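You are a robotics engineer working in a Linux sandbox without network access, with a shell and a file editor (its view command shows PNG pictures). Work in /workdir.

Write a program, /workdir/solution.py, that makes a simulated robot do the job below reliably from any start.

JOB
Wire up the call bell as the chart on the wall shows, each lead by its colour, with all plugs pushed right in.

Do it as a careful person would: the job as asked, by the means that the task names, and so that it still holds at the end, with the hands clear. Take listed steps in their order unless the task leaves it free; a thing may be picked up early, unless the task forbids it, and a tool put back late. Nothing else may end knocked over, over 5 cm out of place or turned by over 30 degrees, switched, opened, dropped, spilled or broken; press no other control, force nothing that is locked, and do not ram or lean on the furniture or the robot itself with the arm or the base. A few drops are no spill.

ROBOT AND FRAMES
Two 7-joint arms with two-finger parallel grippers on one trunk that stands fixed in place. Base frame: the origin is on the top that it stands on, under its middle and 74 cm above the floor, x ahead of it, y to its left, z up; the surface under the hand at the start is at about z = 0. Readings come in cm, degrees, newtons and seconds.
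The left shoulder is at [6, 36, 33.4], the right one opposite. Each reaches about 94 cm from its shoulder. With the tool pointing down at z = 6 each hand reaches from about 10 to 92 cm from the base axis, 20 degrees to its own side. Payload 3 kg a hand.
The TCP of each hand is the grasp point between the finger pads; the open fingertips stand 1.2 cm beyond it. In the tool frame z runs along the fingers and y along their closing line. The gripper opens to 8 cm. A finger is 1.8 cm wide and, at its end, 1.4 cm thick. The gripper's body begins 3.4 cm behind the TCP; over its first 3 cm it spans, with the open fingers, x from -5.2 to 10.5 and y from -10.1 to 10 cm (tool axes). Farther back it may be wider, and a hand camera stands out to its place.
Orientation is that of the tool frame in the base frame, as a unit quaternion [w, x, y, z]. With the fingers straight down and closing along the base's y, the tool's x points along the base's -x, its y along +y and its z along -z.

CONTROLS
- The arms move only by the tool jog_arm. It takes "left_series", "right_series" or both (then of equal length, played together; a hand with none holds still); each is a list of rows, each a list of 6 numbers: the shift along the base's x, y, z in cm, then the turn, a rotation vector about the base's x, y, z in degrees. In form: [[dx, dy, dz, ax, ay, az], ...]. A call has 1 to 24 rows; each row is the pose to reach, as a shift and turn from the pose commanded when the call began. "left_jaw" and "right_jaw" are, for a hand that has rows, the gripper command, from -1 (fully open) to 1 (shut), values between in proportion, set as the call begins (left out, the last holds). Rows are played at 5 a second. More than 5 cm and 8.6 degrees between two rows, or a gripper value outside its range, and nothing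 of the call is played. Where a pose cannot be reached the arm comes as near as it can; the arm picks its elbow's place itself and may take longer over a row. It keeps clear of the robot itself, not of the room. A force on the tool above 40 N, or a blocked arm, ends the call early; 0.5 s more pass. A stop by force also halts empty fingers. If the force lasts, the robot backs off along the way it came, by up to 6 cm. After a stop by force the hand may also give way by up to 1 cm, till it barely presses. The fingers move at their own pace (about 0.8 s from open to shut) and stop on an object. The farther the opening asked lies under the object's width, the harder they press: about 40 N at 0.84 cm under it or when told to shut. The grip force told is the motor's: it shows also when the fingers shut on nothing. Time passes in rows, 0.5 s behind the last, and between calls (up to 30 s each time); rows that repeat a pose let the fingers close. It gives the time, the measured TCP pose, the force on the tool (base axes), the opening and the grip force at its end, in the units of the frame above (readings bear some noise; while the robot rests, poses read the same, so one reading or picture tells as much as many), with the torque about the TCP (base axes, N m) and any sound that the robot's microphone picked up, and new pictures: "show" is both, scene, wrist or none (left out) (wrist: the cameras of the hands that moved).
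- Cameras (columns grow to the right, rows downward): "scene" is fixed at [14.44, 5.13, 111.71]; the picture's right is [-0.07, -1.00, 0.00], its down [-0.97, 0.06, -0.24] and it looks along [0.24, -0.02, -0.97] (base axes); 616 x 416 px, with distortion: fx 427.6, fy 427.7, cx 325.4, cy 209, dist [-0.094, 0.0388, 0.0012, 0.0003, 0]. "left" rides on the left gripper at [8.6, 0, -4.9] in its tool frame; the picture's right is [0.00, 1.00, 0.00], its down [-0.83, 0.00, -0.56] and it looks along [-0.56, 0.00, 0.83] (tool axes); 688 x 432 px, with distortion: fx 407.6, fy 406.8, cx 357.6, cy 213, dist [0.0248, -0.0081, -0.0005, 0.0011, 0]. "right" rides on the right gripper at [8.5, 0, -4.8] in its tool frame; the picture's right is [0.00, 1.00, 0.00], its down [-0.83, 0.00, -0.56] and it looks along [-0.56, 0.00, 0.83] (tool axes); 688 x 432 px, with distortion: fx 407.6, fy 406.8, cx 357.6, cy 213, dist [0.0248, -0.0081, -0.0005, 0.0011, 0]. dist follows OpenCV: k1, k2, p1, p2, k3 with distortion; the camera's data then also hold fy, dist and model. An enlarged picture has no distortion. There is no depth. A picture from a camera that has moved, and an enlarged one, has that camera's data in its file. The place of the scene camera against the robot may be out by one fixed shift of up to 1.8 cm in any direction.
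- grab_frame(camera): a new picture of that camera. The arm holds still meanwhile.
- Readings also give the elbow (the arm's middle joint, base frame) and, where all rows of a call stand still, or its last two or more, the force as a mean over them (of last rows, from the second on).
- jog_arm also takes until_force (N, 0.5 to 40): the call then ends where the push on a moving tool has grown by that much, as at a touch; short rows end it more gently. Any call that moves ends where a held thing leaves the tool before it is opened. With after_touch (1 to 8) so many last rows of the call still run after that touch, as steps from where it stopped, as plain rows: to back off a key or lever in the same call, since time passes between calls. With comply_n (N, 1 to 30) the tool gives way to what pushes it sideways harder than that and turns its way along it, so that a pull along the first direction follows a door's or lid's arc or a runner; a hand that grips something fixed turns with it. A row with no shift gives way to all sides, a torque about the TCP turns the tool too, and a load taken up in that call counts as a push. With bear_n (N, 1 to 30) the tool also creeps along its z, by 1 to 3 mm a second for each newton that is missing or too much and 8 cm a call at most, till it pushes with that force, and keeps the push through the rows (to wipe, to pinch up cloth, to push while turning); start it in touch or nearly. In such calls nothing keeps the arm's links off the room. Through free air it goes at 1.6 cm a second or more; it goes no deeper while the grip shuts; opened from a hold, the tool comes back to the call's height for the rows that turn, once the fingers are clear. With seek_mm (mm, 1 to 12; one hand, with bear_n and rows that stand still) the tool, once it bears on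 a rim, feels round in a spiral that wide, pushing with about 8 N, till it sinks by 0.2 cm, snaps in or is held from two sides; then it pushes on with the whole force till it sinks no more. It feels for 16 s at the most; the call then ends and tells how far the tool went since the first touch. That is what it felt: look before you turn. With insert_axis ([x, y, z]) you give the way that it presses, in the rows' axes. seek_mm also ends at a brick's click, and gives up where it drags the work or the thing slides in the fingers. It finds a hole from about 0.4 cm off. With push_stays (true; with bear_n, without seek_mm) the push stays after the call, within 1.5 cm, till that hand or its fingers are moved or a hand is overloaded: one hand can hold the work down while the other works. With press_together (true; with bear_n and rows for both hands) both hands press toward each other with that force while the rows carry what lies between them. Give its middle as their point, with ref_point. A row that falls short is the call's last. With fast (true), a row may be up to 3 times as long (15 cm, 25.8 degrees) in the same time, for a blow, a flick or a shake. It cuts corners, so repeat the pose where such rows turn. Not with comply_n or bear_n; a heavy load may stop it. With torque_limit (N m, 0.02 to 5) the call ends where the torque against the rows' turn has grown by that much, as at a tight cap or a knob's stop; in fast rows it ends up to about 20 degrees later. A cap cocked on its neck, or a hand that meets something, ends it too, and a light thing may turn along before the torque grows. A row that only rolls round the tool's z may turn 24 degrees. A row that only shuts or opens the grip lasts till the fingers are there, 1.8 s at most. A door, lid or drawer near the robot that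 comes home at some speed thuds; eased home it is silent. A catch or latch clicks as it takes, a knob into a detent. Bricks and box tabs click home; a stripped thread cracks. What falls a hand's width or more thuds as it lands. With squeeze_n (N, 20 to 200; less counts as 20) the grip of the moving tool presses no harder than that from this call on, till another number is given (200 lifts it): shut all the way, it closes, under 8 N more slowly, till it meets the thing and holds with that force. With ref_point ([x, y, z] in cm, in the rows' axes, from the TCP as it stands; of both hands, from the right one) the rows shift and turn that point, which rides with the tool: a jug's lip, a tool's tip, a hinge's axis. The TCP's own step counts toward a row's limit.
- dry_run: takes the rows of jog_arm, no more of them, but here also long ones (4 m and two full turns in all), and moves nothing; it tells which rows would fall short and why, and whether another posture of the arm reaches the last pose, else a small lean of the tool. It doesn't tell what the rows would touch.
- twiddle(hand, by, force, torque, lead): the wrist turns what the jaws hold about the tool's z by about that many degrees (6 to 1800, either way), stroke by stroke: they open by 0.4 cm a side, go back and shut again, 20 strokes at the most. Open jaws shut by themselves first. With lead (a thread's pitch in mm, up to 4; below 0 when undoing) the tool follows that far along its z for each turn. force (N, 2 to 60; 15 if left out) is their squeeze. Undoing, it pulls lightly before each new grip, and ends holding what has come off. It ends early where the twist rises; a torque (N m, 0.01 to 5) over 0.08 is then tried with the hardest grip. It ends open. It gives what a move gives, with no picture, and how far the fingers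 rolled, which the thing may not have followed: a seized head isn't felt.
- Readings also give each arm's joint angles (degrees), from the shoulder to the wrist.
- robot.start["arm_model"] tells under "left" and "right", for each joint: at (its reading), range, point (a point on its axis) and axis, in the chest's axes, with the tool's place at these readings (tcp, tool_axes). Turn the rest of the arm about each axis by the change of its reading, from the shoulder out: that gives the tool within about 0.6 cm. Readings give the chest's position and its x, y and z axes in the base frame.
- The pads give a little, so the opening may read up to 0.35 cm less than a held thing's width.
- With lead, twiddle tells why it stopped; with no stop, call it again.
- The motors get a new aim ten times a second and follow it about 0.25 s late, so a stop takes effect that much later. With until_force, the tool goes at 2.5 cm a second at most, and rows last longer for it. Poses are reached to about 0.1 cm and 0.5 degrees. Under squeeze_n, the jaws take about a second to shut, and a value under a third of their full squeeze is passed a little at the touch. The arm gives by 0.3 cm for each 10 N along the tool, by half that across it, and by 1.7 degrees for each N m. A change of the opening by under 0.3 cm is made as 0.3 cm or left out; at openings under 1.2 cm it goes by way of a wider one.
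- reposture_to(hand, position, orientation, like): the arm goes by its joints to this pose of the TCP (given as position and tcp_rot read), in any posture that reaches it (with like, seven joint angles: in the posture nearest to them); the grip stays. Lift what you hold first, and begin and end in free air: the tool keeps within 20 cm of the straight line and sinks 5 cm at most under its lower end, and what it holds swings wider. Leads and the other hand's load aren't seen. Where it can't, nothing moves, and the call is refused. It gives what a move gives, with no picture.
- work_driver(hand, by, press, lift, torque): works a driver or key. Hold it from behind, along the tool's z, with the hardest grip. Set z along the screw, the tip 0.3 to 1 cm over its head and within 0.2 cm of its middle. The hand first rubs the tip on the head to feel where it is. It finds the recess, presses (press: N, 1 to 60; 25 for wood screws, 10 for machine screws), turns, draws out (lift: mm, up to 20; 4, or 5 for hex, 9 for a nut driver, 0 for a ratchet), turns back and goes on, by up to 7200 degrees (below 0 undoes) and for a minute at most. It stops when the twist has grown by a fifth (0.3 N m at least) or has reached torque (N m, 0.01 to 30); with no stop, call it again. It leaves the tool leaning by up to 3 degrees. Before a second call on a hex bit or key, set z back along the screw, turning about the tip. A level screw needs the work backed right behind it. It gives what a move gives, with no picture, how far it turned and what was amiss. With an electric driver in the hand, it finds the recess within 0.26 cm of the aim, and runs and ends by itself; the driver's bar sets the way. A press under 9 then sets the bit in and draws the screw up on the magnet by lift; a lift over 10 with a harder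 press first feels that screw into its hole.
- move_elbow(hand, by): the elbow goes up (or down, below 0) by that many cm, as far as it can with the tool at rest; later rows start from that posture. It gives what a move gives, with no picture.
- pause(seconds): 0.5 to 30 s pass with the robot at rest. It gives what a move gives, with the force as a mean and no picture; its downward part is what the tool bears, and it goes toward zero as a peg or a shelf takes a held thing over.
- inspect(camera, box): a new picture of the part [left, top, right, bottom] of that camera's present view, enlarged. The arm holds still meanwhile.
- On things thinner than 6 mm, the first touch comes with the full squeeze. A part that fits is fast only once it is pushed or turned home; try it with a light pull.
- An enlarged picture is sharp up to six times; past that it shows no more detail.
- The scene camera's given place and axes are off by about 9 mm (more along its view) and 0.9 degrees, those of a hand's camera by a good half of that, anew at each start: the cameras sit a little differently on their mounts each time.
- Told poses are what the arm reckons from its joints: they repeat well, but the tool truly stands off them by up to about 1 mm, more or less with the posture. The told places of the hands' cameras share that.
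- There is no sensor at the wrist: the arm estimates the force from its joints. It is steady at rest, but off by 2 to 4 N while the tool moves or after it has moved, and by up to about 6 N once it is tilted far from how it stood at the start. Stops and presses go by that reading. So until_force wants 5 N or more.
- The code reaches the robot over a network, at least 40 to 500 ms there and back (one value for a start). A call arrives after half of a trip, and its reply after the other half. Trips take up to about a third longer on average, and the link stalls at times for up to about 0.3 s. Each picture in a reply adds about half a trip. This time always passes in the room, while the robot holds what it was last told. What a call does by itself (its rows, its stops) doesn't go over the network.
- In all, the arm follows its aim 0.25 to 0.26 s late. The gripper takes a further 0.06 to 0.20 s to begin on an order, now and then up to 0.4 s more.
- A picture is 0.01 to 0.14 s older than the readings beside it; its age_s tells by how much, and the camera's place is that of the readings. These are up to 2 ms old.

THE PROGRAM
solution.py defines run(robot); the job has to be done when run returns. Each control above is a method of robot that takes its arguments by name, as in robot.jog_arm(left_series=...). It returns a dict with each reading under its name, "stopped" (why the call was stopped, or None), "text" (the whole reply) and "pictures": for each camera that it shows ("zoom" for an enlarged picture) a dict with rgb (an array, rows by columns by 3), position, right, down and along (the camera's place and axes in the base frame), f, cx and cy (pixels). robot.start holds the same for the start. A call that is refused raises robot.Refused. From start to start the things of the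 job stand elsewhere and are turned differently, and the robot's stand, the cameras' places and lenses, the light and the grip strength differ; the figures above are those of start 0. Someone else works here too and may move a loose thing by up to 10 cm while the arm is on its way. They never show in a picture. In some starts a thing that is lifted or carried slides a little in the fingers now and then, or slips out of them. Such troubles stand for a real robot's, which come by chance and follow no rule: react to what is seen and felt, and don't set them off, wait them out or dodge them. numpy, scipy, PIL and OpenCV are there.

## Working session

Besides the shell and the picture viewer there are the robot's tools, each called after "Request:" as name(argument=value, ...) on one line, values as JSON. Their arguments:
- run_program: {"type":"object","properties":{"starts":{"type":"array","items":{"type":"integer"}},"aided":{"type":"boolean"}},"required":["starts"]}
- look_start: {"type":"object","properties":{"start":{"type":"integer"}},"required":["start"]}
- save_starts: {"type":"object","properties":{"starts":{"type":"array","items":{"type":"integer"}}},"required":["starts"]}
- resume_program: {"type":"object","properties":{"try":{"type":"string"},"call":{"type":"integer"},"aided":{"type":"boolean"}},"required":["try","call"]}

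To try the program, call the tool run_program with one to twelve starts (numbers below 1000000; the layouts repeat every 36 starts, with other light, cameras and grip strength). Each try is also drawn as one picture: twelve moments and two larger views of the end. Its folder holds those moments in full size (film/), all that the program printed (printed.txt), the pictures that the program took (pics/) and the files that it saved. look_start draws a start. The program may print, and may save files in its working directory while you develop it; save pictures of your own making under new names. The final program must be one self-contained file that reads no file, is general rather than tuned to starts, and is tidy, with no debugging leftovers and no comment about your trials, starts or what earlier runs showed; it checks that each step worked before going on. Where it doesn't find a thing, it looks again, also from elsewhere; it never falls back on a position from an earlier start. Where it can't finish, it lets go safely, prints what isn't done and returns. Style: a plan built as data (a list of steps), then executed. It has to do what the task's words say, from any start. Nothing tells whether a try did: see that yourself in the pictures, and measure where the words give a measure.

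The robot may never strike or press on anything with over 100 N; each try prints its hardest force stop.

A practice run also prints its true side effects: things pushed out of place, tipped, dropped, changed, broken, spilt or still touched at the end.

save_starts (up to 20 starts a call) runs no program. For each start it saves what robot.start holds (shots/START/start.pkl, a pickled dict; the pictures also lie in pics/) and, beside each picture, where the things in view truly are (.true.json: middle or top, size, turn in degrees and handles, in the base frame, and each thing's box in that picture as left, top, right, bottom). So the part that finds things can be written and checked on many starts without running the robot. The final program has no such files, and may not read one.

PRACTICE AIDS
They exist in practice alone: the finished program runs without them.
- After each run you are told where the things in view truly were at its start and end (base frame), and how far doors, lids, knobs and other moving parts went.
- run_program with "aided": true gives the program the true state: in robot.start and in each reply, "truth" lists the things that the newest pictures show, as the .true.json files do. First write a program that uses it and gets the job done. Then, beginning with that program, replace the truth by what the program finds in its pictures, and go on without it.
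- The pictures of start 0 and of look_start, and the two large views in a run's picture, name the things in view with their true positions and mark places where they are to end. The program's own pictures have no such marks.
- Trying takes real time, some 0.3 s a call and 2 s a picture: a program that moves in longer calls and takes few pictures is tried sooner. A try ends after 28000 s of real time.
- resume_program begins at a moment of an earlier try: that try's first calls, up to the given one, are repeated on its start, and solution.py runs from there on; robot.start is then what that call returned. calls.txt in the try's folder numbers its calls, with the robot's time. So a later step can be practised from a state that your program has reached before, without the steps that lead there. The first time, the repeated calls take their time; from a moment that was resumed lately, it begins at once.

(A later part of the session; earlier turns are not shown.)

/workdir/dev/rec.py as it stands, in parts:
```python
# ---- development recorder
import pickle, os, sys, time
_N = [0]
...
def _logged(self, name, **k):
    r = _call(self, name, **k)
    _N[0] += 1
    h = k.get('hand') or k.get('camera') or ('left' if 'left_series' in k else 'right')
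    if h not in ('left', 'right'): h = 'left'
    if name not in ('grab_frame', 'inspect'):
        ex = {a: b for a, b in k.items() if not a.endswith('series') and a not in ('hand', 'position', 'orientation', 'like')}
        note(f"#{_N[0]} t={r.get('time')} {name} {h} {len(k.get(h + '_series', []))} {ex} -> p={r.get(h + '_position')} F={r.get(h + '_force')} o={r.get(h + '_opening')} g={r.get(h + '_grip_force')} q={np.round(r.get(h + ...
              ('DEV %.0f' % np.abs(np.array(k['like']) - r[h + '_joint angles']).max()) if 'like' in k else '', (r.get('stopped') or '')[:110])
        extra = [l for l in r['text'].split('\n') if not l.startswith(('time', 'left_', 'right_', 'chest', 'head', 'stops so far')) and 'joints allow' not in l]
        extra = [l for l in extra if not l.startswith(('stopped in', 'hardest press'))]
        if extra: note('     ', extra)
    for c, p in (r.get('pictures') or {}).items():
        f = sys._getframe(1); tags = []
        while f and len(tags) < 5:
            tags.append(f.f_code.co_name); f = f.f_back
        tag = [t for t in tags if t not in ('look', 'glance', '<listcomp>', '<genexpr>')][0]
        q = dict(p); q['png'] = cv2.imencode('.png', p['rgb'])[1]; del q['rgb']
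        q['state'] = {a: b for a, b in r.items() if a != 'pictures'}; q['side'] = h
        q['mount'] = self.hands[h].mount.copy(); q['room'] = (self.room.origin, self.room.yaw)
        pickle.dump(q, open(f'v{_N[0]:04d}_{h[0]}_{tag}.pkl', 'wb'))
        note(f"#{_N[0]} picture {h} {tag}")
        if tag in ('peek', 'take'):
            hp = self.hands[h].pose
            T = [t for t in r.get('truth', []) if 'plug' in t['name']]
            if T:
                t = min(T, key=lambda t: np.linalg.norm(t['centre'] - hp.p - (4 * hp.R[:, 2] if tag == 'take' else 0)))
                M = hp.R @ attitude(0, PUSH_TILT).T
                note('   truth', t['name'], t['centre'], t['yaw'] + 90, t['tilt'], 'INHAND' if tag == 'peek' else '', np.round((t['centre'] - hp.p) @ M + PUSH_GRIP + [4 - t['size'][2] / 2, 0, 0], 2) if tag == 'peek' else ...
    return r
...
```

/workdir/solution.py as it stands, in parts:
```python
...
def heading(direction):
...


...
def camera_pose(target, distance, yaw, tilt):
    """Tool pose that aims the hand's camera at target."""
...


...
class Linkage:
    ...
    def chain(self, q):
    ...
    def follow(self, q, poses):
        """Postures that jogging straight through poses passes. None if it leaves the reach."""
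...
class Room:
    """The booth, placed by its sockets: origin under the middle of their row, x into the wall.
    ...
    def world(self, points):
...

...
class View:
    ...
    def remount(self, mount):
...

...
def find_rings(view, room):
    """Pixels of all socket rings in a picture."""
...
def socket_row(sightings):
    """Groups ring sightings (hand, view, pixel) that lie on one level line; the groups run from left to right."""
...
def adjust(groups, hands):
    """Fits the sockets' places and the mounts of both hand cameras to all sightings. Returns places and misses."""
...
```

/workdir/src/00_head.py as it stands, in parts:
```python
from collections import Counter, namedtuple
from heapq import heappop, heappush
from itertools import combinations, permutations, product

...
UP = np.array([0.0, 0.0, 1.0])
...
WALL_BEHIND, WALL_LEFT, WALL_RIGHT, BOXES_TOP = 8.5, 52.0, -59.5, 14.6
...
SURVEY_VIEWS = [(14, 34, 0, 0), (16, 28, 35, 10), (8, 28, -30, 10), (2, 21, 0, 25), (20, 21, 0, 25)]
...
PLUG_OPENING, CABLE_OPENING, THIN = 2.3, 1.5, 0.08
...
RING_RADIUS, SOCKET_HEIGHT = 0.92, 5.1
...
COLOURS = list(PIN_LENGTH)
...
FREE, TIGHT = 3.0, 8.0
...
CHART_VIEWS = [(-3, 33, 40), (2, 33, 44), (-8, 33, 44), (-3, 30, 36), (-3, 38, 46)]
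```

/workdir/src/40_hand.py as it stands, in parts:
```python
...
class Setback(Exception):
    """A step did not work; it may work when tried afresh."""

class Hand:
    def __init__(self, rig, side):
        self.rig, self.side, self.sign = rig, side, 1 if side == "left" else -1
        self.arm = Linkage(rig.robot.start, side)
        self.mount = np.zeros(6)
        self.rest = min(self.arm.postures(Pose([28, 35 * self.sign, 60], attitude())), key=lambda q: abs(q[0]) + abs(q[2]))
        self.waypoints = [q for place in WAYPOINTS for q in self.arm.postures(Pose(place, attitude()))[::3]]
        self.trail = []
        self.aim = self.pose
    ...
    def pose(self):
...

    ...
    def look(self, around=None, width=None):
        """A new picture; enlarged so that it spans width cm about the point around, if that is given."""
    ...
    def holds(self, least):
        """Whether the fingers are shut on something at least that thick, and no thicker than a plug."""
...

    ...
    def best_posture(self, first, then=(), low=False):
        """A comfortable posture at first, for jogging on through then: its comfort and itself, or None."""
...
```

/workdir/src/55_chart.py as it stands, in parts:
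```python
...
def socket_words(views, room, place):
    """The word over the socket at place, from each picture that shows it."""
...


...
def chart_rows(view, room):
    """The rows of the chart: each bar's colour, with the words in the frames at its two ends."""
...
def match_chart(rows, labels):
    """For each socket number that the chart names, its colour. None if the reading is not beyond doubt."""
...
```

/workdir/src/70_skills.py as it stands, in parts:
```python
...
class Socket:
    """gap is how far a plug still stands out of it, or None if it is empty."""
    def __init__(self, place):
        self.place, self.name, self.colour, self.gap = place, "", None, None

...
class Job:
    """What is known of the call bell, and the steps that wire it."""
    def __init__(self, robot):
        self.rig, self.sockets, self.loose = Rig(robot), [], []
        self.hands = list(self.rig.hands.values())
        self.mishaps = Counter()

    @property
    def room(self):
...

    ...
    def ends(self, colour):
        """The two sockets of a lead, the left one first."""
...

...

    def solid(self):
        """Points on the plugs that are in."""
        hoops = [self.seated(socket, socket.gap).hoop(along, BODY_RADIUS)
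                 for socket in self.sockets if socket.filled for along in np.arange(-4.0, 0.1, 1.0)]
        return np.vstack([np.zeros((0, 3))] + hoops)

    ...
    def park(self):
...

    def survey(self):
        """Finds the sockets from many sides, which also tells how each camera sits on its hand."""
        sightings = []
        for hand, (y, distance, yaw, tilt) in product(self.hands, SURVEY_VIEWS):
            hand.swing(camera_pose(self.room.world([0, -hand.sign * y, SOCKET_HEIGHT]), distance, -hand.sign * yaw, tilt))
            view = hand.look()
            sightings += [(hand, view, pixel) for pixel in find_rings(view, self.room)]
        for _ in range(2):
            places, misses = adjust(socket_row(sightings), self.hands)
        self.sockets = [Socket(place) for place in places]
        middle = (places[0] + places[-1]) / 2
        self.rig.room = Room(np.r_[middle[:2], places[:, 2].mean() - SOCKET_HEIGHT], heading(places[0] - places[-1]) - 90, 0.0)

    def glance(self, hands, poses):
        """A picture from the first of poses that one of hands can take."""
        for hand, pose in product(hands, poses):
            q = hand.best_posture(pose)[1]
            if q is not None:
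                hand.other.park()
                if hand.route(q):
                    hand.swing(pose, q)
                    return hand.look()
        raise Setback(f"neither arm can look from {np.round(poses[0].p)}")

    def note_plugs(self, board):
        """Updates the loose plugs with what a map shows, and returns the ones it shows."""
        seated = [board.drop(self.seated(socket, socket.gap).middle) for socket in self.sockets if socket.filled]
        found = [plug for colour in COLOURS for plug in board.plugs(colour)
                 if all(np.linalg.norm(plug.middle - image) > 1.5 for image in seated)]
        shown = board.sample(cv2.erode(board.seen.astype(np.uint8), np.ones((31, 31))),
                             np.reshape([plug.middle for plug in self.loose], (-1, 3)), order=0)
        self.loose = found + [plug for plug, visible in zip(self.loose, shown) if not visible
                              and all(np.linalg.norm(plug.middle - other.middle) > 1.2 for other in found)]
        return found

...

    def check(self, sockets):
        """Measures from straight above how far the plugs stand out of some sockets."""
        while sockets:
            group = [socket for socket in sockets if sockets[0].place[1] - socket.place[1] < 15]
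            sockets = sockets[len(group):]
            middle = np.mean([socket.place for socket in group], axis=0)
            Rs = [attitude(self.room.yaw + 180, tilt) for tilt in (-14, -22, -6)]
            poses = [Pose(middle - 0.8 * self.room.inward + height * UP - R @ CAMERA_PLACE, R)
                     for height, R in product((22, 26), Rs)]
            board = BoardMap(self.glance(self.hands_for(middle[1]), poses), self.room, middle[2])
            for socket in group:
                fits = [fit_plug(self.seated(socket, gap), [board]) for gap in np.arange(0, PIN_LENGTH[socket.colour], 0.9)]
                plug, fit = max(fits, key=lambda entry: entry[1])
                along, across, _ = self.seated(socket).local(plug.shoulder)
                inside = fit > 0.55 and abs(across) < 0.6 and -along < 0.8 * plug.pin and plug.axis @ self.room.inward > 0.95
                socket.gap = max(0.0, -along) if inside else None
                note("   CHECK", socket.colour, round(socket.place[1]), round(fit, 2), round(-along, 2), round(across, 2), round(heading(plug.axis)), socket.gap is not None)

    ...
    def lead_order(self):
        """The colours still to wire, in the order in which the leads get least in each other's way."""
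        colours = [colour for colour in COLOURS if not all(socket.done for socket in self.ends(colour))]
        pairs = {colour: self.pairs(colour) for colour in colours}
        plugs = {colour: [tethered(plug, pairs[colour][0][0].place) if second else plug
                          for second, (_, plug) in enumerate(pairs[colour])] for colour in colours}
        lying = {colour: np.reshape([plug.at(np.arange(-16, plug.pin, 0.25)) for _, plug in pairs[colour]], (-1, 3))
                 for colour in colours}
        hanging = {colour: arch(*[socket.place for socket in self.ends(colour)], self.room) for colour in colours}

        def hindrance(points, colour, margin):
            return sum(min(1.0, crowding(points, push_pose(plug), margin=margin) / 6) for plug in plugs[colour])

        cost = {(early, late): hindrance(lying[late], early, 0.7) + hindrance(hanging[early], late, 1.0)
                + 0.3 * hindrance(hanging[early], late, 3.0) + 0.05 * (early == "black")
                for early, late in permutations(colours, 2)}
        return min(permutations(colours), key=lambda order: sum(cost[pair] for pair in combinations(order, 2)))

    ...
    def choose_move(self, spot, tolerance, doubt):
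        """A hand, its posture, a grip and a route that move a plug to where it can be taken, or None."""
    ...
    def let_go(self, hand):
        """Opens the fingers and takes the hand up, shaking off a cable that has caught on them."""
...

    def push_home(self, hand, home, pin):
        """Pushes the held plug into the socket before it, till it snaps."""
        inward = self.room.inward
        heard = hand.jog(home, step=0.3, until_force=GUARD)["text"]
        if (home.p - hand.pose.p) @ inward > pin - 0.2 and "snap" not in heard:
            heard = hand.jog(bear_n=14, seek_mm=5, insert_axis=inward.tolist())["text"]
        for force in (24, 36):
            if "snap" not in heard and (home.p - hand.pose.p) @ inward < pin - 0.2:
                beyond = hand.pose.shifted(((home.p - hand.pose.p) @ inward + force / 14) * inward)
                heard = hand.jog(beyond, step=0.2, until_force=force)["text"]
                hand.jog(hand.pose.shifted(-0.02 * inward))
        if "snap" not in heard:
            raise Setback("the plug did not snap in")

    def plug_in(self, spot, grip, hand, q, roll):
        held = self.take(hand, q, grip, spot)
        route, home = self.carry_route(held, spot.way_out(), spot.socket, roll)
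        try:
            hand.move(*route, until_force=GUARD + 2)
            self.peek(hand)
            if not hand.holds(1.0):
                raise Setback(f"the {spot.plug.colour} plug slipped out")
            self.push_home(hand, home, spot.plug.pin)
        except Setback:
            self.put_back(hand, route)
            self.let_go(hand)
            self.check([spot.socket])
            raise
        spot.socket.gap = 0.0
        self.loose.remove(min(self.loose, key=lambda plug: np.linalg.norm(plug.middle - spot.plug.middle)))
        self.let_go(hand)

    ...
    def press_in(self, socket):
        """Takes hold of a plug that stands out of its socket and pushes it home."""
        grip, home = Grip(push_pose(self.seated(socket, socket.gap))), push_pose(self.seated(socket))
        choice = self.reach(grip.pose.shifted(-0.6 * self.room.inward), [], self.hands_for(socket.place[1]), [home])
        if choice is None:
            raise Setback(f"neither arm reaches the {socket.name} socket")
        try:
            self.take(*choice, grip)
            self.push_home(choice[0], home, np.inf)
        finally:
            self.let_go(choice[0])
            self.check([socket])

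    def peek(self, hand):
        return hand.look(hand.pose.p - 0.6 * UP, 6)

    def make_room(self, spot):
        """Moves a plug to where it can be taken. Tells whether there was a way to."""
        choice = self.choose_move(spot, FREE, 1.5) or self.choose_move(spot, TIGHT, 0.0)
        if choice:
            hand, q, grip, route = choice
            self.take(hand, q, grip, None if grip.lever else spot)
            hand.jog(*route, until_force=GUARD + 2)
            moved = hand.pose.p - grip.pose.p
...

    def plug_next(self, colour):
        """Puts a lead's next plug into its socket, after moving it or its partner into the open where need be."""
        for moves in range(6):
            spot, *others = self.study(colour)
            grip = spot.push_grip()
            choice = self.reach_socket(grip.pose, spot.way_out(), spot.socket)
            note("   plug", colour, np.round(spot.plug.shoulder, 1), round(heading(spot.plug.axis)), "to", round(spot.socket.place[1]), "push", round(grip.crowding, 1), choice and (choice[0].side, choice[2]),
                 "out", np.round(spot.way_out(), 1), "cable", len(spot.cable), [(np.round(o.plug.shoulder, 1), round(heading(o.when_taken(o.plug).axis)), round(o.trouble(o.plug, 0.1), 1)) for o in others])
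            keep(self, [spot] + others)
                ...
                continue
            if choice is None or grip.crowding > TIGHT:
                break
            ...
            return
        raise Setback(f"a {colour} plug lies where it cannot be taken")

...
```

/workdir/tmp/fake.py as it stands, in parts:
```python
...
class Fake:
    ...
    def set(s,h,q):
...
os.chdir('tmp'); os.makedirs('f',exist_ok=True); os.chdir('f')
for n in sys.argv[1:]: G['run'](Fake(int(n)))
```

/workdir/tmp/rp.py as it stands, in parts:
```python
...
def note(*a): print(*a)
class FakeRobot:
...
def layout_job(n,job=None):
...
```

```bash
cd /workdir && python3 - <<'E'
import re
S='src/70_skills.py'; s=open(S).read()
a=s.index('    def survey(self):'); b=s.index('    def glance(self')
s=s[:a]+'''    def survey(self):
        """Finds the sockets from many sides, which also tells how each camera sits on its hand."""
        aside = next(self.survey_shifts)
        self.park()
        for hand, (y, distance, yaw, tilt) in product(self.hands, SURVEY_VIEWS):
            target = self.room.world([0, aside - hand.sign * y, SOCKET_HEIGHT])
            view = self.glance([hand], [camera_pose(target, distance, -hand.sign * yaw * share, tilt) for share in (1, 0.5, 0)])
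            self.sightings += [(hand, view, pixel) for pixel in find_rings(view, self.room)]
        for _ in range(2):
            groups = socket_row(self.sightings)
            if len(groups) < 2 * len(COLOURS):
                raise Setback("too few sockets were found")
            places, misses = adjust(groups, self.hands)
        if np.median(np.abs(misses)) > 0.6:
            raise Setback("the pictures of the sockets do not agree")
        self.sockets = [Socket(place) for place in places]
        middle = (places[0] + places[-1]) / 2
        self.rig.room = Room(np.r_[middle[:2], places[:, 2].mean() - SOCKET_HEIGHT], heading(places[0] - places[-1]) - 90, 0.0)

    def read_chart(self):
        """Gives the sockets their colours, by matching the words on the chart with the words over the sockets."""
        views = {view.remount(hand.mount) for hand, view, _ in self.sightings}
        labels = [socket_words(views, self.room, socket.place) for socket in self.sockets]
        for y, z, distance in CHART_VIEWS:
            poses = [camera_pose(self.room.world([WALL_BEHIND, y, z]), distance, self.room.yaw, tilt) for tilt in (36, 28, 20)]
            wiring = match_chart(chart_rows(self.glance(self.hands[::-1], poses), self.room), labels)
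            if wiring:
                for number, colour in wiring.items():
                    self.sockets[number].colour = colour
                return
        self.survey()
        raise Setback("the chart does not match the words over the sockets")

'''+s[b:]
s=s.replace('''        self.mishaps = Counter()
''','''        self.sightings, self.survey_shifts = [], cycle([0, 4, -4])
        self.mishaps, self.tight = Counter(), TIGHT
''')
s=s.replace('self.place, self.name, self.colour, self.gap = place, "", None, None','self.place, self.colour, self.gap = place, None, None')
s=s.replace('neither arm reaches the {socket.name} socket','neither arm reaches the {socket.colour} plug in its socket')
s=s.replace('self.choose_move(spot, TIGHT, 0.0)','self.choose_move(spot, self.tight, 0.0)').replace('grip.crowding > TIGHT:','grip.crowding > self.tight:')
s=s.replace('raise Setback(f"a {colour} plug lies where','raise Blocked(f"a {colour} plug lies where')
s=s.replace("for force in (24, 36):","for force in (28, 36):")
s=s.replace('''    def solid(self):''','''    def unfinished(self):
        """The colours of the leads that are not yet home at both ends."""
        return [colour for colour in COLOURS if sum(socket.done for socket in self.ends(colour)) < 2]

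    def solid(self):''')
s=s.replace("        colours = [colour for colour in COLOURS if not all(socket.done for socket in self.ends(colour))]\n","        colours = self.unfinished()\n")
s=s.replace('''    def check(self, sockets):
        """Measures from straight above how far the plugs stand out of some sockets."""
        while''','''    def check(self, *sockets):
        """Measures from straight above how far the plugs stand out of some sockets, or of all that the chart names."""
        sockets = sockets or [socket for socket in self.sockets if socket.colour]
        while''').replace("self.check([spot.socket])","self.check(spot.socket)").replace("self.check([socket])","self.check(socket)")
s=s.replace("sockets[0].place[1] - socket.place[1] < 15]","sockets[0].place[1] - socket.place[1] < 19]")
s=s.replace('''    def push_home(self''','''    def free_hands(self):
        """Lets go of whatever is held, and lifts the hands off the work."""
        for hand in self.hands:
            if hand.pose.p[2] < 16 or hand.holds(THIN):
                self.let_go(hand)

    def push_home(self''')
s=s.replace('''            self.peek(hand)
''','''            peek(hand)
''')
a=s.index('    def peek(self'); b=s.index('    def make_room(self'); s=s[:a]+s[b:]
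s=s.replace('''choice[2]),
                 "out"''','''choice[2]), "out"''')
s+='''

# ---------------------------------------------------------------- the plan

Step = namedtuple("Step", "words action arguments", defaults=((),))

LEARNING_PLAN = [Step("find the sockets", Job.survey), Step("read the chart", Job.read_chart)]
FINDING_PLAN = [Step("find the loose plugs", Job.scan_board)]
CLOSING_PLAN = [Step("let go", Job.free_hands), Step("take the hands clear", Job.park)]


def wiring_plan(job):
    leads = [Step(f"wire the {colour} lead", Job.wire, (colour,)) for colour in job.lead_order()]
    return leads + [Step("check all plugs", Job.check)]


def attempt(job, step):
    """Tries a step till it works, letting go after each failure. Tells whether it worked."""
    for _ in range(TRIES):
        note("=====", step.words)
        try:
            step.action(job, *step.arguments)
            return True
        except Exception as trouble:
            note("SETBACK", repr(trouble), "" if isinstance(trouble, Setback) else traceback.format_exc())
            print(f"could not {step.words}: {trouble}")
            with suppress(Setback):
                job.free_hands()
            if isinstance(trouble, Blocked):
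                break
    return False


def execute(job, plan):
    """Works through a plan, going on past steps that fail. Tells whether all of them worked."""
    return all([attempt(job, step) for step in plan])


def run(robot):
    job = Job(robot)
    if all(attempt(job, step) for step in LEARNING_PLAN):
        for job.tight in ROUNDS:
            if job.unfinished() and execute(job, FINDING_PLAN):
                execute(job, wiring_plan(job))
    finale(job)
    execute(job, CLOSING_PLAN)
    for colour in job.unfinished():
        print(f"not done: the {colour} lead is not pushed home at both ends")
'''
s=s.replace('''        for moves in range(6):
''','''        for moves in range(6):
            if self.rig.state["time"] > PATIENCE:
                raise Blocked("it is taking too long")
''')
open(S,'w').write(s)
F='src/40_hand.py'; s=open(F).read()
s=s.replace('''class Hand:''','''class Blocked(Setback):
    """A step cannot work as things lie now."""


class Hand:''',1); open(F,'w').write(s)
H='src/00_head.py'; s=open(H).read()
s=s.replace('from heapq','from contextlib import suppress\nfrom heapq').replace('combinations, permutations','combinations, cycle, permutations')
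s+='TRIES, ROUNDS, PATIENCE = 3, (TIGHT, 2.5 * TIGHT, 6 * TIGHT), 6000.0\n'; open(H,'w').write(s)
R='dev/rec.py'; s=open(R).read()
s=s.replace('import pickle, os, sys, time','import pickle, os, sys, time, traceback\nPATIENCE = 1700.0')
s+='''def peek(hand):
    hand.look(hand.pose.p - 0.6 * UP, 6)
def finale(job):
    print('done', sum(s.done for s in job.sockets), 'calls', _N[0], 'cpu', round(time.process_time()))
'''
open(R,'w').write(s)
E
cat > mk.sh <<'E'
#!/bin/bash
cd /workdir
if [ "$1" = final ]; then cat src/*.py | grep -vE '^\s*(note|keep|peek|finale)\(' > solution.py
else cat src/*.py dev/rec.py > solution.py; fi
python3 -c "import ast;ast.parse(open('solution.py').read())"; wc -l solution.py
E
chmod +x mk.sh; ./mk.sh; cat > tmp/t4.py <<'E'
exec(open('/workdir/tmp/rp.py').read())
job=Job(FakeRobot(0))
for n in (0,4):
    layout_job(n,job); self=job
    for y,z,d in CHART_VIEWS:
        poses=[camera_pose(self.room.world([WALL_BEHIND, y, z]), d, self.room.yaw, tilt) for tilt in (36, 28, 20)]
        print(n,y,z,d,poses[0].p,[[round(h.best_posture(p)[0],1) for p in poses] for h in job.hands])
E
python3 tmp/t4.py; cat > tmp/fk2.py <<'E'
# run learning plan on recorded pictures
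import sys,pickle,numpy as np,os
exec(open('/workdir/tmp/fake.py').read().replace("for n in sys.argv[1:]: G['run'](Fake(int(n)))",""))
f=Fake(0); 
_set=Fake.set
def set2(s,h,q):
    r=_set(s,h,q); r.update(stopped=None,text=''); return r
Fake.set=set2
def jog(s,**k):
    h='left' if 'left_series' in k else 'right'; q=np.array(s.st[h+'_joint angles']); p=s.A[h].chain(q)[0]
    return s.set(h,s.A[h].follow(q,[G['Pose'](p.p+r[:3],G['rotmat'](r[3:])@p.R) for r in k[h+'_series']])[-1])
G['run'](f)
E
timeout 500 python3 tmp/fk2.py | tail; tail -3 tmp/f/log.txt | cut -c1-200; rm -rf tmp/f
```

```text
1519 solution.py
0 -3 33 40 [31.21 -0.5  47.66] [[np.float64(25.8), np.float64(25.9), np.float64(22.3)], [np.float64(29.2), np.float64(21.2), np.float64(21.5)]]
0 2 33 44 [27.45  4.5  49.02] [[np.float64(22.3), np.float64(25.9), np.float64(28.7)], [np.float64(21.3), np.float64(20.8), np.float64(25.1)]]
0 -8 33 44 [27.45 -5.5  49.02] [[np.float64(22.9), np.float64(25.9), np.float64(21.6)], [np.float64(23.2), np.float64(26.6), np.float64(30.8)]]
0 -3 30 36 [34.97 -0.5  43.3 ] [[np.float64(20.1), np.float64(26.5), np.float64(23.3)], [np.float64(25.3), np.float64(24.4), np.float64(23.5)]]
0 -3 38 46 [25.57 -0.5  54.7 ] [[np.float64(23.9), np.float64(27.4), np.float64(25.3)], [np.float64(25.4), np.float64(19.9), np.float64(24.3)]]
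4 -3 33 40 [31.21  4.5  47.66] [[np.float64(27.7), np.float64(29.2), np.float64(25.7)], [np.float64(25.4), np.float64(25.0), np.float64(22.5)]]
4 2 33 44 [27.45  9.5  49.02] [[np.float64(22.3), np.float64(27.3), np.float64(31.5)], [np.float64(23.9), np.float64(21.4), np.float64(15.3)]]
4 -8 33 44 [27.45 -0.5  49.02] [[np.float64(25.1), np.float64(22.0), np.float64(21.8)], [np.float64(22.0), np.float64(24.9), np.float64(26.7)]]
4 -3 30 36 [34.97  4.5  43.3 ] [[np.float64(24.1), np.float64(22.3), np.float64(26.5)], [np.float64(27.0), np.float64(25.2), np.float64(19.7)]]
4 -3 38 46 [25.57  4.5  54.7 ] [[np.float64(23.9), np.float64(28.9), np.float64(21.0)], [np.float64(19.9), np.float64(24.4), np.float64(19.9)]]
could not find the sockets: too few sockets were found
could not find the sockets: too few sockets were found
could not find the sockets: too few sockets were found
done 0 calls 111 cpu 10
not done: the black lead is not pushed home at both ends
not done: the red lead is not pushed home at both ends
not done: the green lead is not pushed home at both ends
not done: the blue lead is not pushed home at both ends
not done: the yellow lead is not pushed home at both endstail: cannot open 'tmp/f/log.txt' for reading: No such file or directory
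```

Request:
run_program(starts=[0,2,4,5,6,14,19,21,23,25,28,29], aided=true)

```text
start 0: the program ran to its end; ended at 1214 s after 437 calls; force stops 0; side effects: none; picture: runs/013_start0/film.png
truly, at the start (base frame, cm): black lead middle [18.3, 19.2, 0.8]; black plug middle [28.7, 25.2, 1.3], turned -76.0 degrees; black plug middle [30.4, 18.7, 1.4], turned -78.0 degrees; green lead middle [30.3, 16.3, 0.9]; green plug middle [43.2, 14.2, 1.3], turned -115.0 degrees; green plug middle [40.4, 8.0, 1.3], turned -115.0 degrees; red lead middle [32.0, -1.5, 0.9]; red plug middle [44.6, 2.0, 1.3], turned -90.0 degrees; red plug middle [44.6, -4.8, 1.3], turned -90.0 degrees; yellow lead middle [27.0, -12.1, 0.9]; yellow plug middle [39.7, -9.2, 1.3], turned -93.0 degrees; yellow plug middle [39.4, -16.0, 1.3], turned -93.0 degrees; blue lead middle [26.0, -21.6, 0.8]; blue plug middle [38.9, -19.5, 1.3], turned -96.0 degrees; blue plug middle [38.3, -26.2, 1.3], turned -96.0 degrees
truly, at the end (base frame, cm): black lead middle [37.7, 24.9, 2.9]; black plug middle [48.9, 30.5, 5.1], turned -90.0 degrees; black plug middle [48.9, 19.5, 5.1], turned -90.0 degrees; green lead middle [39.1, -0.8, 3.0]; green plug middle [50.0, -7.5, 5.1], turned -91.0 degrees; green plug middle [50.0, 5.0, 5.1], turned -90.0 degrees; red lead middle [39.6, 1.0, 2.7]; red plug middle [50.0, 14.0, 5.1], turned -90.0 degrees; red plug middle [50.0, -12.0, 5.1], turned -90.0 degrees; yellow lead middle [42.1, -12.1, 3.6]; yellow plug middle [50.0, -25.5, 5.1], turned -91.0 degrees; yellow plug middle [50.0, 0.5, 5.1], turned -90.0 degrees; blue lead middle [41.5, -6.0, 3.5]; blue plug middle [50.0, -21.0, 5.1], turned -90.0 degrees; blue plug middle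 [50.0, 9.5, 5.1], turned -90.0 degrees
done 10 calls 435 cpu 85

start 2: the program ran to its end; ended at 1035 s after 394 calls; force stops 1, the hardest at 40 N; side effects: none; picture: runs/013_start2/film.png
truly, at the start (base frame, cm): black lead middle [27.4, 18.8, 0.9]; black plug middle [37.7, 25.1, 1.3], turned -75.0 degrees; black plug middle [39.5, 18.5, 1.3], turned -75.0 degrees; green lead middle [21.7, 14.3, 0.8]; green plug middle [34.8, 13.1, 1.3], turned -109.0 degrees; green plug middle [32.0, 6.4, 1.3], turned -111.0 degrees; red lead middle [31.7, 6.0, 0.9]; red plug middle [44.7, 7.2, 1.3], turned -100.0 degrees; red plug middle [43.6, 0.5, 1.3], turned -100.0 degrees; yellow lead middle [20.3, -10.0, 0.7]; yellow plug middle [32.9, -6.8, 1.3], turned -91.0 degrees; yellow plug middle [32.8, -13.5, 1.3], turned -91.0 degrees; blue lead middle [24.9, -27.3, 0.7]; blue plug middle [35.9, -20.3, 1.3], turned -72.0 degrees; blue plug middle [38.0, -26.8, 1.3], turned -72.0 degrees
truly, at the end (base frame, cm): black lead middle [39.9, 17.6, 3.3]; black plug middle [49.0, 30.5, 5.0], turned -90.0 degrees; black plug middle [43.7, 18.3, 1.3], turned -8.0 degrees; green lead middle [40.5, 2.3, 3.7]; green plug middle [50.0, -7.5, 5.1], turned -90.0 degrees; green plug middle [50.0, 5.0, 5.1], turned -90.0 degrees; red lead middle [39.7, 1.2, 2.8]; red plug middle [50.0, 14.0, 5.1], turned -90.0 degrees; red plug middle [50.0, -12.0, 5.1], turned -90.0 degrees; yellow lead middle [39.7, -12.1, 2.9]; yellow plug middle [50.0, 0.5, 5.1], turned -90.0 degrees; yellow plug middle [50.0, -25.5, 5.1], turned -90.0 degrees; blue lead middle [42.2, -5.8, 3.3]; blue plug middle [50.0, -21.0, 5.1], turned -90.0 degrees; blue plug middle [50.0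, 9.5, 5.1], turned -90.0 degrees
could not wire the yellow lead: the plug did not snap in
could not wire the black lead: a black plug lies where it cannot be taken
could not wire the black lead: a black plug lies where it cannot be taken
could not wire the black lead: a black plug lies where it cannot be taken
done 9 calls 392 cpu 138
not done: the black lead is not pushed home at both ends

start 4: the program ran to its end; ended at 1345 s after 504 calls; force stops 0; side effects: none; picture: runs/013_start4/film.png
truly, at the start (base frame, cm): black lead middle [30.3, 21.8, 0.9]; black plug middle [40.0, 29.1, 1.3], turned -69.0 degrees; black plug middle [42.3, 22.7, 1.3], turned -69.0 degrees; green lead middle [25.3, 15.0, 1.0]; green plug middle [37.9, 18.2, 1.3], turned -92.0 degrees; green plug middle [37.9, 11.4, 1.3], turned -90.0 degrees; red lead middle [23.2, 0.7, 0.8]; red plug middle [35.1, 7.3, 1.3], turned -73.0 degrees; red plug middle [35.5, 0.7, 1.3], turned -74.0 degrees; yellow lead middle [23.7, -5.1, 0.8]; yellow plug middle [36.3, -3.8, 1.3], turned -95.0 degrees; yellow plug middle [35.8, -10.6, 1.3], turned -103.0 degrees; blue lead middle [20.1, -16.9, 0.7]; blue plug middle [33.3, -14.6, 1.3], turned -91.0 degrees; blue plug middle [32.2, -21.2, 1.3], turned -98.0 degrees
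truly, at the end (base frame, cm): black lead middle [37.7, 30.3, 2.9]; black plug middle [49.0, 35.5, 5.1], turned -90.0 degrees; black plug middle [49.0, 24.5, 5.1], turned -91.0 degrees; green lead middle [39.2, 3.6, 2.9]; green plug middle [50.0, -2.5, 5.1], turned -90.0 degrees; green plug middle [50.0, 10.0, 5.1], turned -90.0 degrees; red lead middle [40.0, 6.0, 2.7]; red plug middle [50.0, 19.0, 5.1], turned -90.0 degrees; red plug middle [50.0, -7.0, 5.1], turned -90.0 degrees; yellow lead middle [40.3, -8.3, 2.9]; yellow plug middle [50.0, 5.5, 5.1], turned -90.0 degrees; yellow plug middle [50.0, -20.5, 5.1], turned -90.0 degrees; blue lead middle [41.5, -0.6, 4.2]; blue plug middle [50.0, -16.0, 5.1], turned -90.0 degrees; blue plug middle [50.0, 14.5, 5.1], turned -90.0 degrees
could not wire the blue lead: the plug did not snap in
could not wire the blue lead: something lies under the fingers
done 10 calls 502 cpu 113

start 5: the program ran to its end; ended at 1816 s after 641 calls; force stops 1, the hardest at 40 N; side effects: none; picture: runs/013_start5/film.png
truly, at the start (base frame, cm): black lead middle [17.9, 16.5, 0.7]; black plug middle [29.5, 19.5, 1.3], turned -91.0 degrees; black plug middle [29.5, 12.8, 1.4], turned -93.0 degrees; green lead middle [26.2, 9.3, 0.9]; green plug middle [37.7, 15.4, 1.3], turned -77.0 degrees; green plug middle [39.2, 8.8, 1.3], turned -77.0 degrees; red lead middle [27.4, -1.2, 0.9]; red plug middle [39.5, 3.5, 1.3], turned -84.0 degrees; red plug middle [40.2, -3.3, 1.3], turned -84.0 degrees; yellow lead middle [19.8, -11.9, 0.7]; yellow plug middle [32.5, -9.4, 1.3], turned -94.0 degrees; yellow plug middle [32.1, -16.1, 1.3], turned -94.0 degrees; blue lead middle [30.8, -24.1, 0.9]; blue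 plug middle [42.6, -18.7, 1.3], turned -81.0 degrees; blue plug middle [43.8, -25.4, 1.3], turned -81.0 degrees
truly, at the end (base frame, cm): black lead middle [38.9, 25.0, 2.9]; black plug middle [49.0, 19.5, 5.1], turned -90.0 degrees; black plug middle [49.0, 30.5, 5.1], turned -90.0 degrees; green lead middle [39.1, -1.3, 2.8]; green plug middle [50.0, -7.5, 5.1], turned -91.0 degrees; green plug middle [50.0, 5.0, 5.1], turned -90.0 degrees; red lead middle [39.7, 1.1, 2.8]; red plug middle [50.0, 14.0, 5.1], turned -90.0 degrees; red plug middle [50.0, -12.0, 5.1], turned -90.0 degrees; yellow lead middle [37.1, -27.5, 1.9]; yellow plug middle [50.0, -25.5, 5.1], turned -90.0 degrees; yellow plug middle [41.0, -17.4, 1.3], turned -16.0 degrees; blue lead middle [41.8, -5.7, 3.7]; blue plug middle [50.0, -21.0, 5.1], turned -90.0 degrees; blue plug middle [50.0, 9.5, 5.1], turned -90.0 degrees
could not wire the yellow lead: a yellow plug lies where it cannot be taken
could not wire the yellow lead: it is taking too long
could not wire the yellow lead: it is taking too long
done 9 calls 639 cpu 304
not done: the yellow lead is not pushed home at both ends

start 6: the program ran to its end; ended at 1111 s after 405 calls; force stops 0; side effects: none; picture: runs/013_start6/film.png
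truly, at the start (base frame, cm): black lead middle [21.0, 15.7, 0.7]; black plug middle [31.5, 23.5, 1.3], turned -65.0 degrees; black plug middle [31.6, 16.8, 1.3], turned -60.0 degrees; green lead middle [31.7, 10.0, 0.9]; green plug middle [44.1, 14.1, 1.3], turned -85.0 degrees; green plug middle [44.5, 7.3, 1.3], turned -87.0 degrees; red lead middle [20.9, -4.7, 0.7]; red plug middle [32.2, 1.7, 1.3], turned -76.0 degrees; red plug middle [33.9, -4.8, 1.3], turned -76.0 degrees; yellow lead middle [30.6, -10.5, 1.0]; yellow plug middle [43.3, -7.3, 1.3], turned -95.0 degrees; yellow plug middle [42.7, -14.1, 1.3], turned -95.0 degrees; blue lead middle [18.8, -16.2, 0.7]; blue plug middle [31.1, -12.0, 1.3], turned -86.0 degrees; blue plug middle [31.6, -18.7, 1.3], turned -86.0 degrees
truly, at the end (base frame, cm): black lead middle [37.7, 25.1, 2.9]; black plug middle [49.0, 30.5, 5.1], turned -90.0 degrees; black plug middle [49.0, 19.5, 5.1], turned -90.0 degrees; green lead middle [39.2, -1.1, 2.9]; green plug middle [50.0, -7.5, 5.1], turned -90.0 degrees; green plug middle [50.0, 5.0, 5.1], turned -90.0 degrees; red lead middle [39.5, 1.0, 3.0]; red plug middle [50.0, 14.0, 5.1], turned -90.0 degrees; red plug middle [50.0, -12.0, 5.1], turned -90.0 degrees; yellow lead middle [39.6, -12.6, 2.7]; yellow plug middle [50.0, 0.5, 5.1], turned -90.0 degrees; yellow plug middle [50.0, -25.5, 5.1], turned -90.0 degrees; blue lead middle [40.7, -5.8, 3.7]; blue plug middle [50.0, 9.5, 5.1], turned -90.0 degrees; blue plug middle [50.0, -21.0, 5.1], turned -90.0 degrees
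done 10 calls 403 cpu 77

start 14: the program ran to its end; ended at 1311 s after 522 calls; force stops 0; side effects: none; picture: runs/013_start14/film.png
truly, at the start (base frame, cm): black lead middle [19.2, 19.3, 0.7]; black plug middle [29.5, 25.5, 1.3], turned -75.0 degrees; black plug middle [31.2, 19.1, 1.3], turned -75.0 degrees; green lead middle [29.6, 8.9, 0.9]; green plug middle [41.8, 13.5, 1.3], turned -85.0 degrees; green plug middle [42.5, 6.7, 1.3], turned -85.0 degrees; red lead middle [29.0, -2.6, 0.9]; red plug middle [41.1, 2.2, 1.3], turned -84.0 degrees; red plug middle [42.0, -4.5, 1.3], turned -84.0 degrees; yellow lead middle [20.6, -8.0, 0.8]; yellow plug middle [33.4, -11.1, 1.3], turned -110.0 degrees; yellow plug middle [30.5, -15.7, 1.3], turned -118.0 degrees; blue lead middle [32.3, -17.9, 0.9]; blue plug middle [44.4, -11.7, 1.3], turned -99.0 degrees; blue plug middle [43.2, -18.4, 1.3], turned -100.0 degrees
truly, at the end (base frame, cm): black lead middle [37.7, 25.2, 2.8]; black plug middle [49.0, 30.5, 5.1], turned -90.0 degrees; black plug middle [49.0, 19.5, 5.1], turned -91.0 degrees; green lead middle [39.3, -0.8, 2.8]; green plug middle [50.0, -7.5, 5.1], turned -90.0 degrees; green plug middle [50.0, 5.0, 5.1], turned -90.0 degrees; red lead middle [39.6, 1.0, 2.9]; red plug middle [50.0, 14.0, 5.1], turned -90.0 degrees; red plug middle [50.0, -12.0, 5.1], turned -90.0 degrees; yellow lead middle [39.5, -12.4, 3.2]; yellow plug middle [50.0, 0.5, 5.1], turned -90.0 degrees; yellow plug middle [50.0, -25.5, 5.1], turned -90.0 degrees; blue lead middle [41.1, -6.3, 3.7]; blue plug middle [50.0, 9.5, 5.1], turned -90.0 degrees; blue plug middle [50.0, -21.0, 5.1], turned -90.0 degrees
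could not wire the yellow lead: the left arm has no room for its next move
done 10 calls 520 cpu 95

start 19: the program ran to its end; ended at 965 s after 388 calls; force stops 0; side effects: none; picture: runs/013_start19/film.png
truly, at the start (base frame, cm): black lead middle [31.7, 24.4, 0.9]; black plug middle [41.2, 31.8, 1.3], turned -68.0 degrees; black plug middle [43.7, 25.5, 1.3], turned -68.0 degrees; green lead middle [19.3, 18.0, 0.7]; green plug middle [31.7, 22.6, 1.3], turned -84.0 degrees; green plug middle [32.0, 14.3, 1.3], turned -91.0 degrees; red lead middle [29.8, 6.4, 0.9]; red plug middle [42.8, 7.3, 1.3], turned -101.0 degrees; red plug middle [41.5, 0.6, 1.3], turned -101.0 degrees; yellow lead middle [18.0, -9.6, 0.6]; yellow plug middle [28.8, -2.3, 1.3], turned -71.0 degrees; yellow plug middle [31.0, -8.7, 1.3], turned -71.0 degrees; blue lead middle [27.9, -15.1, 0.9]; blue plug middle [41.2, -13.0, 1.3], turned -104.0 degrees; blue plug middle [39.6, -19.5, 1.3], turned -104.0 degrees
truly, at the end (base frame, cm): black lead middle [37.7, 29.9, 2.8]; black plug middle [49.0, 35.5, 5.1], turned -90.0 degrees; black plug middle [49.0, 24.5, 5.1], turned -90.0 degrees; green lead middle [39.1, 3.7, 3.2]; green plug middle [50.0, -2.5, 5.1], turned -90.0 degrees; green plug middle [50.0, 10.0, 5.1], turned -90.0 degrees; red lead middle [39.6, 6.0, 2.8]; red plug middle [50.0, 19.0, 5.1], turned -90.0 degrees; red plug middle [50.0, -7.0, 5.1], turned -90.0 degrees; yellow lead middle [39.6, -7.4, 2.9]; yellow plug middle [50.0, 5.5, 5.1], turned -90.0 degrees; yellow plug middle [50.0, -20.5, 5.1], turned -90.0 degrees; blue lead middle [40.8, -0.9, 3.3]; blue plug middle [50.0, 14.5, 5.1], turned -90.0 degrees; blue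 plug middle [50.0, -16.0, 5.1], turned -90.0 degrees
could not wire the yellow lead: the plug did not snap in
done 10 calls 386 cpu 66

start 21: the program ran to its end; ended at 1307 s after 480 calls; force stops 1, the hardest at 40 N; side effects: none; picture: runs/013_start21/film.png
truly, at the start (base frame, cm): black lead middle [21.6, 14.4, 0.8]; black plug middle [33.0, 17.2, 1.3], turned -94.0 degrees; black plug middle [33.4, 10.7, 1.3], turned -95.0 degrees; green lead middle [26.3, 13.1, 0.9]; green plug middle [40.5, 12.9, 1.3], turned -104.0 degrees; green plug middle [36.1, 6.4, 1.3], turned -100.0 degrees; red lead middle [31.9, -2.0, 0.9]; red plug middle [44.7, 1.4, 1.3], turned -90.0 degrees; red plug middle [44.3, -5.4, 1.3], turned -90.0 degrees; yellow lead middle [21.0, -9.1, 0.8]; yellow plug middle [31.9, -1.9, 1.3], turned -68.0 degrees; yellow plug middle [33.9, -8.3, 1.3], turned -73.0 degrees; blue lead middle [25.1, -19.5, 0.8]; blue plug middle [38.0, -17.9, 1.3], turned -98.0 degrees; blue plug middle [37.1, -24.6, 1.3], turned -98.0 degrees
truly, at the end (base frame, cm): black lead middle [38.9, 25.0, 2.9]; black plug middle [49.0, 19.5, 5.1], turned -91.0 degrees; black plug middle [49.0, 30.5, 5.1], turned -90.0 degrees; green lead middle [39.2, -1.0, 3.1]; green plug middle [50.0, -7.5, 5.1], turned -90.0 degrees; green plug middle [50.0, 5.0, 5.1], turned -90.0 degrees; red lead middle [40.4, -1.0, 2.9]; red plug middle [50.0, 14.0, 5.1], turned -90.0 degrees; red plug middle [50.0, -12.0, 5.1], turned -90.0 degrees; yellow lead middle [39.6, -12.3, 3.0]; yellow plug middle [50.0, 0.5, 5.1], turned -90.0 degrees; yellow plug middle [50.0, -25.5, 5.1], turned -90.0 degrees; blue lead middle [40.9, -6.3, 3.4]; blue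 plug middle [50.0, 9.5, 5.1], turned -90.0 degrees; blue plug middle [50.0, -21.0, 5.1], turned -90.0 degrees
could not wire the yellow lead: the left hand is caught in a cable
could not wire the black lead: the right arm has no room for its next move
could not wire the black lead: the right arm has no room for its next move
done 10 calls 478 cpu 88

start 23: the program ran to its end; ended at 876 s after 355 calls; force stops 1, the hardest at 41 N; side effects: none; picture: runs/013_start23/film.png
truly, at the start (base frame, cm): black lead middle [31.9, 28.4, 0.9]; black plug middle [43.9, 29.4, 1.3], turned -101.0 degrees; black plug middle [42.6, 22.8, 1.3], turned -101.0 degrees; green lead middle [21.5, 5.6, 0.7]; green plug middle [34.4, 7.3, 1.3], turned -97.0 degrees; green plug middle [33.6, 0.6, 1.3], turned -97.0 degrees; red lead middle [31.8, 4.1, 1.3]; red plug middle [43.3, 9.9, 1.3], turned -80.0 degrees; red plug middle [44.5, 3.2, 1.3], turned -80.0 degrees; yellow lead middle [22.6, -13.6, 0.8]; yellow plug middle [34.1, -7.5, 1.3], turned -77.0 degrees; yellow plug middle [35.6, -14.1, 1.3], turned -77.0 degrees; blue lead middle [29.3, -20.9, 0.9]; blue plug middle [42.0, -18.0, 1.3], turned -92.0 degrees; blue plug middle [41.8, -24.7, 1.3], turned -92.0 degrees
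truly, at the end (base frame, cm): black lead middle [37.7, 25.2, 2.9]; black plug middle [49.0, 30.5, 5.1], turned -90.0 degrees; black plug middle [49.0, 19.5, 5.1], turned -90.0 degrees; green lead middle [37.8, -1.4, 2.9]; green plug middle [50.0, 5.0, 5.1], turned -90.0 degrees; green plug middle [50.0, -7.5, 5.1], turned -90.0 degrees; red lead middle [39.6, 1.0, 2.8]; red plug middle [50.0, 14.0, 5.1], turned -90.0 degrees; red plug middle [50.0, -12.0, 5.1], turned -90.0 degrees; yellow lead middle [39.6, -12.4, 3.0]; yellow plug middle [50.0, 0.5, 5.1], turned -90.0 degrees; yellow plug middle [50.0, -25.5, 5.1], turned -90.0 degrees; blue lead middle [40.8, -5.8, 3.4]; blue plug middle [50.0, 9.5, 5.1], turned -90.0 degrees; blue plug middle [50.0, -21.0, 5.1], turned -90.0 degrees
could not wire the red lead: the plug did not snap in
done 10 calls 353 cpu 62

start 25: the program ran to its end; ended at 1304 s after 484 calls; force stops 1, the hardest at 40 N; side effects: none; picture: runs/013_start25/film.png
truly, at the start (base frame, cm): black lead middle [22.6, 22.7, 0.8]; black plug middle [32.4, 29.8, 1.3], turned -67.0 degrees; black plug middle [34.6, 23.4, 1.4], turned -74.0 degrees; green lead middle [31.6, 18.5, 0.9]; green plug middle [43.8, 22.9, 1.3], turned -85.0 degrees; green plug middle [44.6, 16.2, 1.3], turned -87.0 degrees; red lead middle [22.3, 4.7, 0.7]; red plug middle [35.0, 7.6, 1.3], turned -92.0 degrees; red plug middle [34.7, 0.9, 1.3], turned -92.0 degrees; yellow lead middle [20.6, -6.9, 0.7]
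truly, at the end (base frame, cm): black lead middle [37.7, 30.2, 2.8]; black plug middle [49.0, 35.5, 5.1], turned -90.0 degrees; black plug middle [49.0, 24.5, 5.1], turned -90.0 degrees; green lead middle [39.2, 3.7, 2.9]; green plug middle [50.0, -2.5, 5.1], turned -90.0 degrees; green plug middle [50.0, 10.0, 5.1], turned -90.0 degrees; red lead middle [39.7, 6.2, 2.7]; red plug middle [50.0, 19.0, 5.1], turned -90.0 degrees; red plug middle [50.0, -7.0, 5.1], turned -90.0 degrees; yellow lead middle [39.6, -7.5, 2.9]; yellow plug middle [50.0, 5.5, 5.1], turned -90.0 degrees; yellow plug middle [50.0, -20.5, 5.1], turned -90.0 degrees; blue lead middle [41.8, -0.7, 3.6]; blue plug middle [50.0, -16.0, 5.1], turned -90.0 degrees; blue plug middle [50.0, 14.5, 5.1], turned -90.0 degrees
could not wire the blue lead: something lies under the fingers
could not wire the blue lead: something lies under the fingers
could not wire the blue lead: something lies under the fingers
done 10 calls 482 cpu 101

start 28: the program ran to its end; ended at 1804 s after 706 calls; force stops 3, the hardest at 40 N; side effects: none; picture: runs/013_start28/film.png
truly, at the start (base frame, cm): black lead middle [19.6, 21.6, 0.7]; black plug middle [31.3, 24.7, 1.3], turned -91.0 degrees; black plug middle [31.1, 17.9, 1.3], turned -91.0 degrees; green lead middle [19.1, 12.9, 0.7]; green plug middle [32.1, 12.5, 1.3], turned -107.0 degrees; green plug middle [30.1, 6.0, 1.3], turned -107.0 degrees; red lead middle [31.8, 3.7, 0.9]; red plug middle [44.8, 2.7, 1.3], turned -109.0 degrees; red plug middle [42.6, -3.7, 1.3], turned -109.0 degrees; yellow lead middle [22.1, -14.0, 0.8]; yellow plug middle [33.9, -8.5, 1.3], turned -80.0 degrees; yellow plug middle [35.0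, -15.1, 1.3], turned -80.0 degrees; blue lead middle [31.5, -15.6, 0.9]; blue plug middle [44.2, -12.7, 1.3], turned -92.0 degrees; blue plug middle [43.9, -19.5, 1.3], turned -92.0 degrees
truly, at the end (base frame, cm): black lead middle [24.7, 23.5, 0.8]; black plug middle [35.7, 26.2, 1.3], turned -95.0 degrees; black plug middle [36.4, 17.3, 1.3], turned -111.0 degrees; green lead middle [39.2, -1.4, 3.0]; green plug middle [50.0, -7.5, 5.1], turned -90.0 degrees; green plug middle [50.0, 5.0, 5.1], turned -90.0 degrees; red lead middle [39.7, 1.5, 2.7]; red plug middle [50.0, 14.0, 5.1], turned -90.0 degrees; red plug middle [50.0, -12.0, 5.1], turned -90.0 degrees; yellow lead middle [39.6, -12.3, 2.8]; yellow plug middle [50.0, 0.5, 5.1], turned -90.0 degrees; yellow plug middle [50.0, -25.5, 5.1], turned -90.0 degrees; blue lead middle [40.6, -5.7, 3.7]; blue plug middle [50.0, 9.5, 5.1], turned -90.0 degrees; blue plug middle [49.8, -21.0, 5.1], turned -90.0 degrees
could not wire the blue lead: the plug did not snap in
could not wire the blue lead: the plug did not snap in
could not wire the blue lead: the plug did not snap in
could not wire the black lead: the plug did not snap in
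could not wire the black lead: the plug did not snap in
could not wire the black lead: the plug did not snap in
could not wire the black lead: the plug did not snap in
could not wire the black lead: it is taking too long
could not wire the black lead: it is taking too long
done 8 calls 704 cpu 132
not done: the black lead is not pushed home at both ends

start 29: the program ran to its end; ended at 1367 s after 460 calls; force stops 0; side effects: none; picture: runs/013_start29/film.png
truly, at the start (base frame, cm): black lead middle [24.3, 29.3, 1.0]; black plug middle [36.4, 28.5, 1.3], turned -110.0 degrees; black plug middle [34.1, 22.2, 1.3], turned -111.0 degrees; green lead middle [31.3, 24.3, 0.9]; green plug middle [44.3, 23.6, 1.3], turned -108.0 degrees; green plug middle [42.2, 17.1, 1.3], turned -108.0 degrees; red lead middle [19.7, 9.7, 0.7]; red plug middle [31.8, 14.4, 1.3], turned -84.0 degrees; red plug middle [32.5, 7.7, 1.3], turned -84.0 degrees; yellow lead middle [18.3, -11.1, 0.6]; yellow plug middle [30.4, -3.4, 1.3], turned -62.0 degrees; yellow plug middle [29.9, -11.2, 1.3], turned -70.0 degrees; blue lead middle [28.7, -18.8, 0.9]; blue plug middle [42.4, -17.3, 1.3], turned -93.0 degrees; blue plug middle [40.1, -22.8, 1.3], turned -94.0 degrees
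truly, at the end (base frame, cm): black lead middle [38.9, 30.2, 3.0]; black plug middle [49.0, 24.5, 5.1], turned -90.0 degrees; black plug middle [49.0, 35.5, 5.1], turned -91.0 degrees; green lead middle [40.1, 2.7, 2.5]; green plug middle [50.0, -2.5, 5.1], turned -90.0 degrees; green plug middle [50.0, 10.0, 5.1], turned -90.0 degrees; red lead middle [39.6, 6.1, 2.8]; red plug middle [50.0, 19.0, 5.1], turned -90.0 degrees; red plug middle [50.0, -7.0, 5.1], turned -90.0 degrees; yellow lead middle [39.6, -7.2, 3.2]; yellow plug middle [50.0, 5.5, 5.1], turned -90.0 degrees; yellow plug middle [50.0, -20.5, 5.1], turned -90.0 degrees; blue lead middle [42.1, -0.8, 3.7]; blue plug middle [50.0, -16.0, 5.1], turned -90.0 degrees; blue plug middle [50.0, 14.5, 5.1], turned -90.0 degrees
could not wire the yellow lead: the left arm has no room for its next move
could not wire the black lead: the right arm has no room for its next move
done 10 calls 458 cpu 82
```

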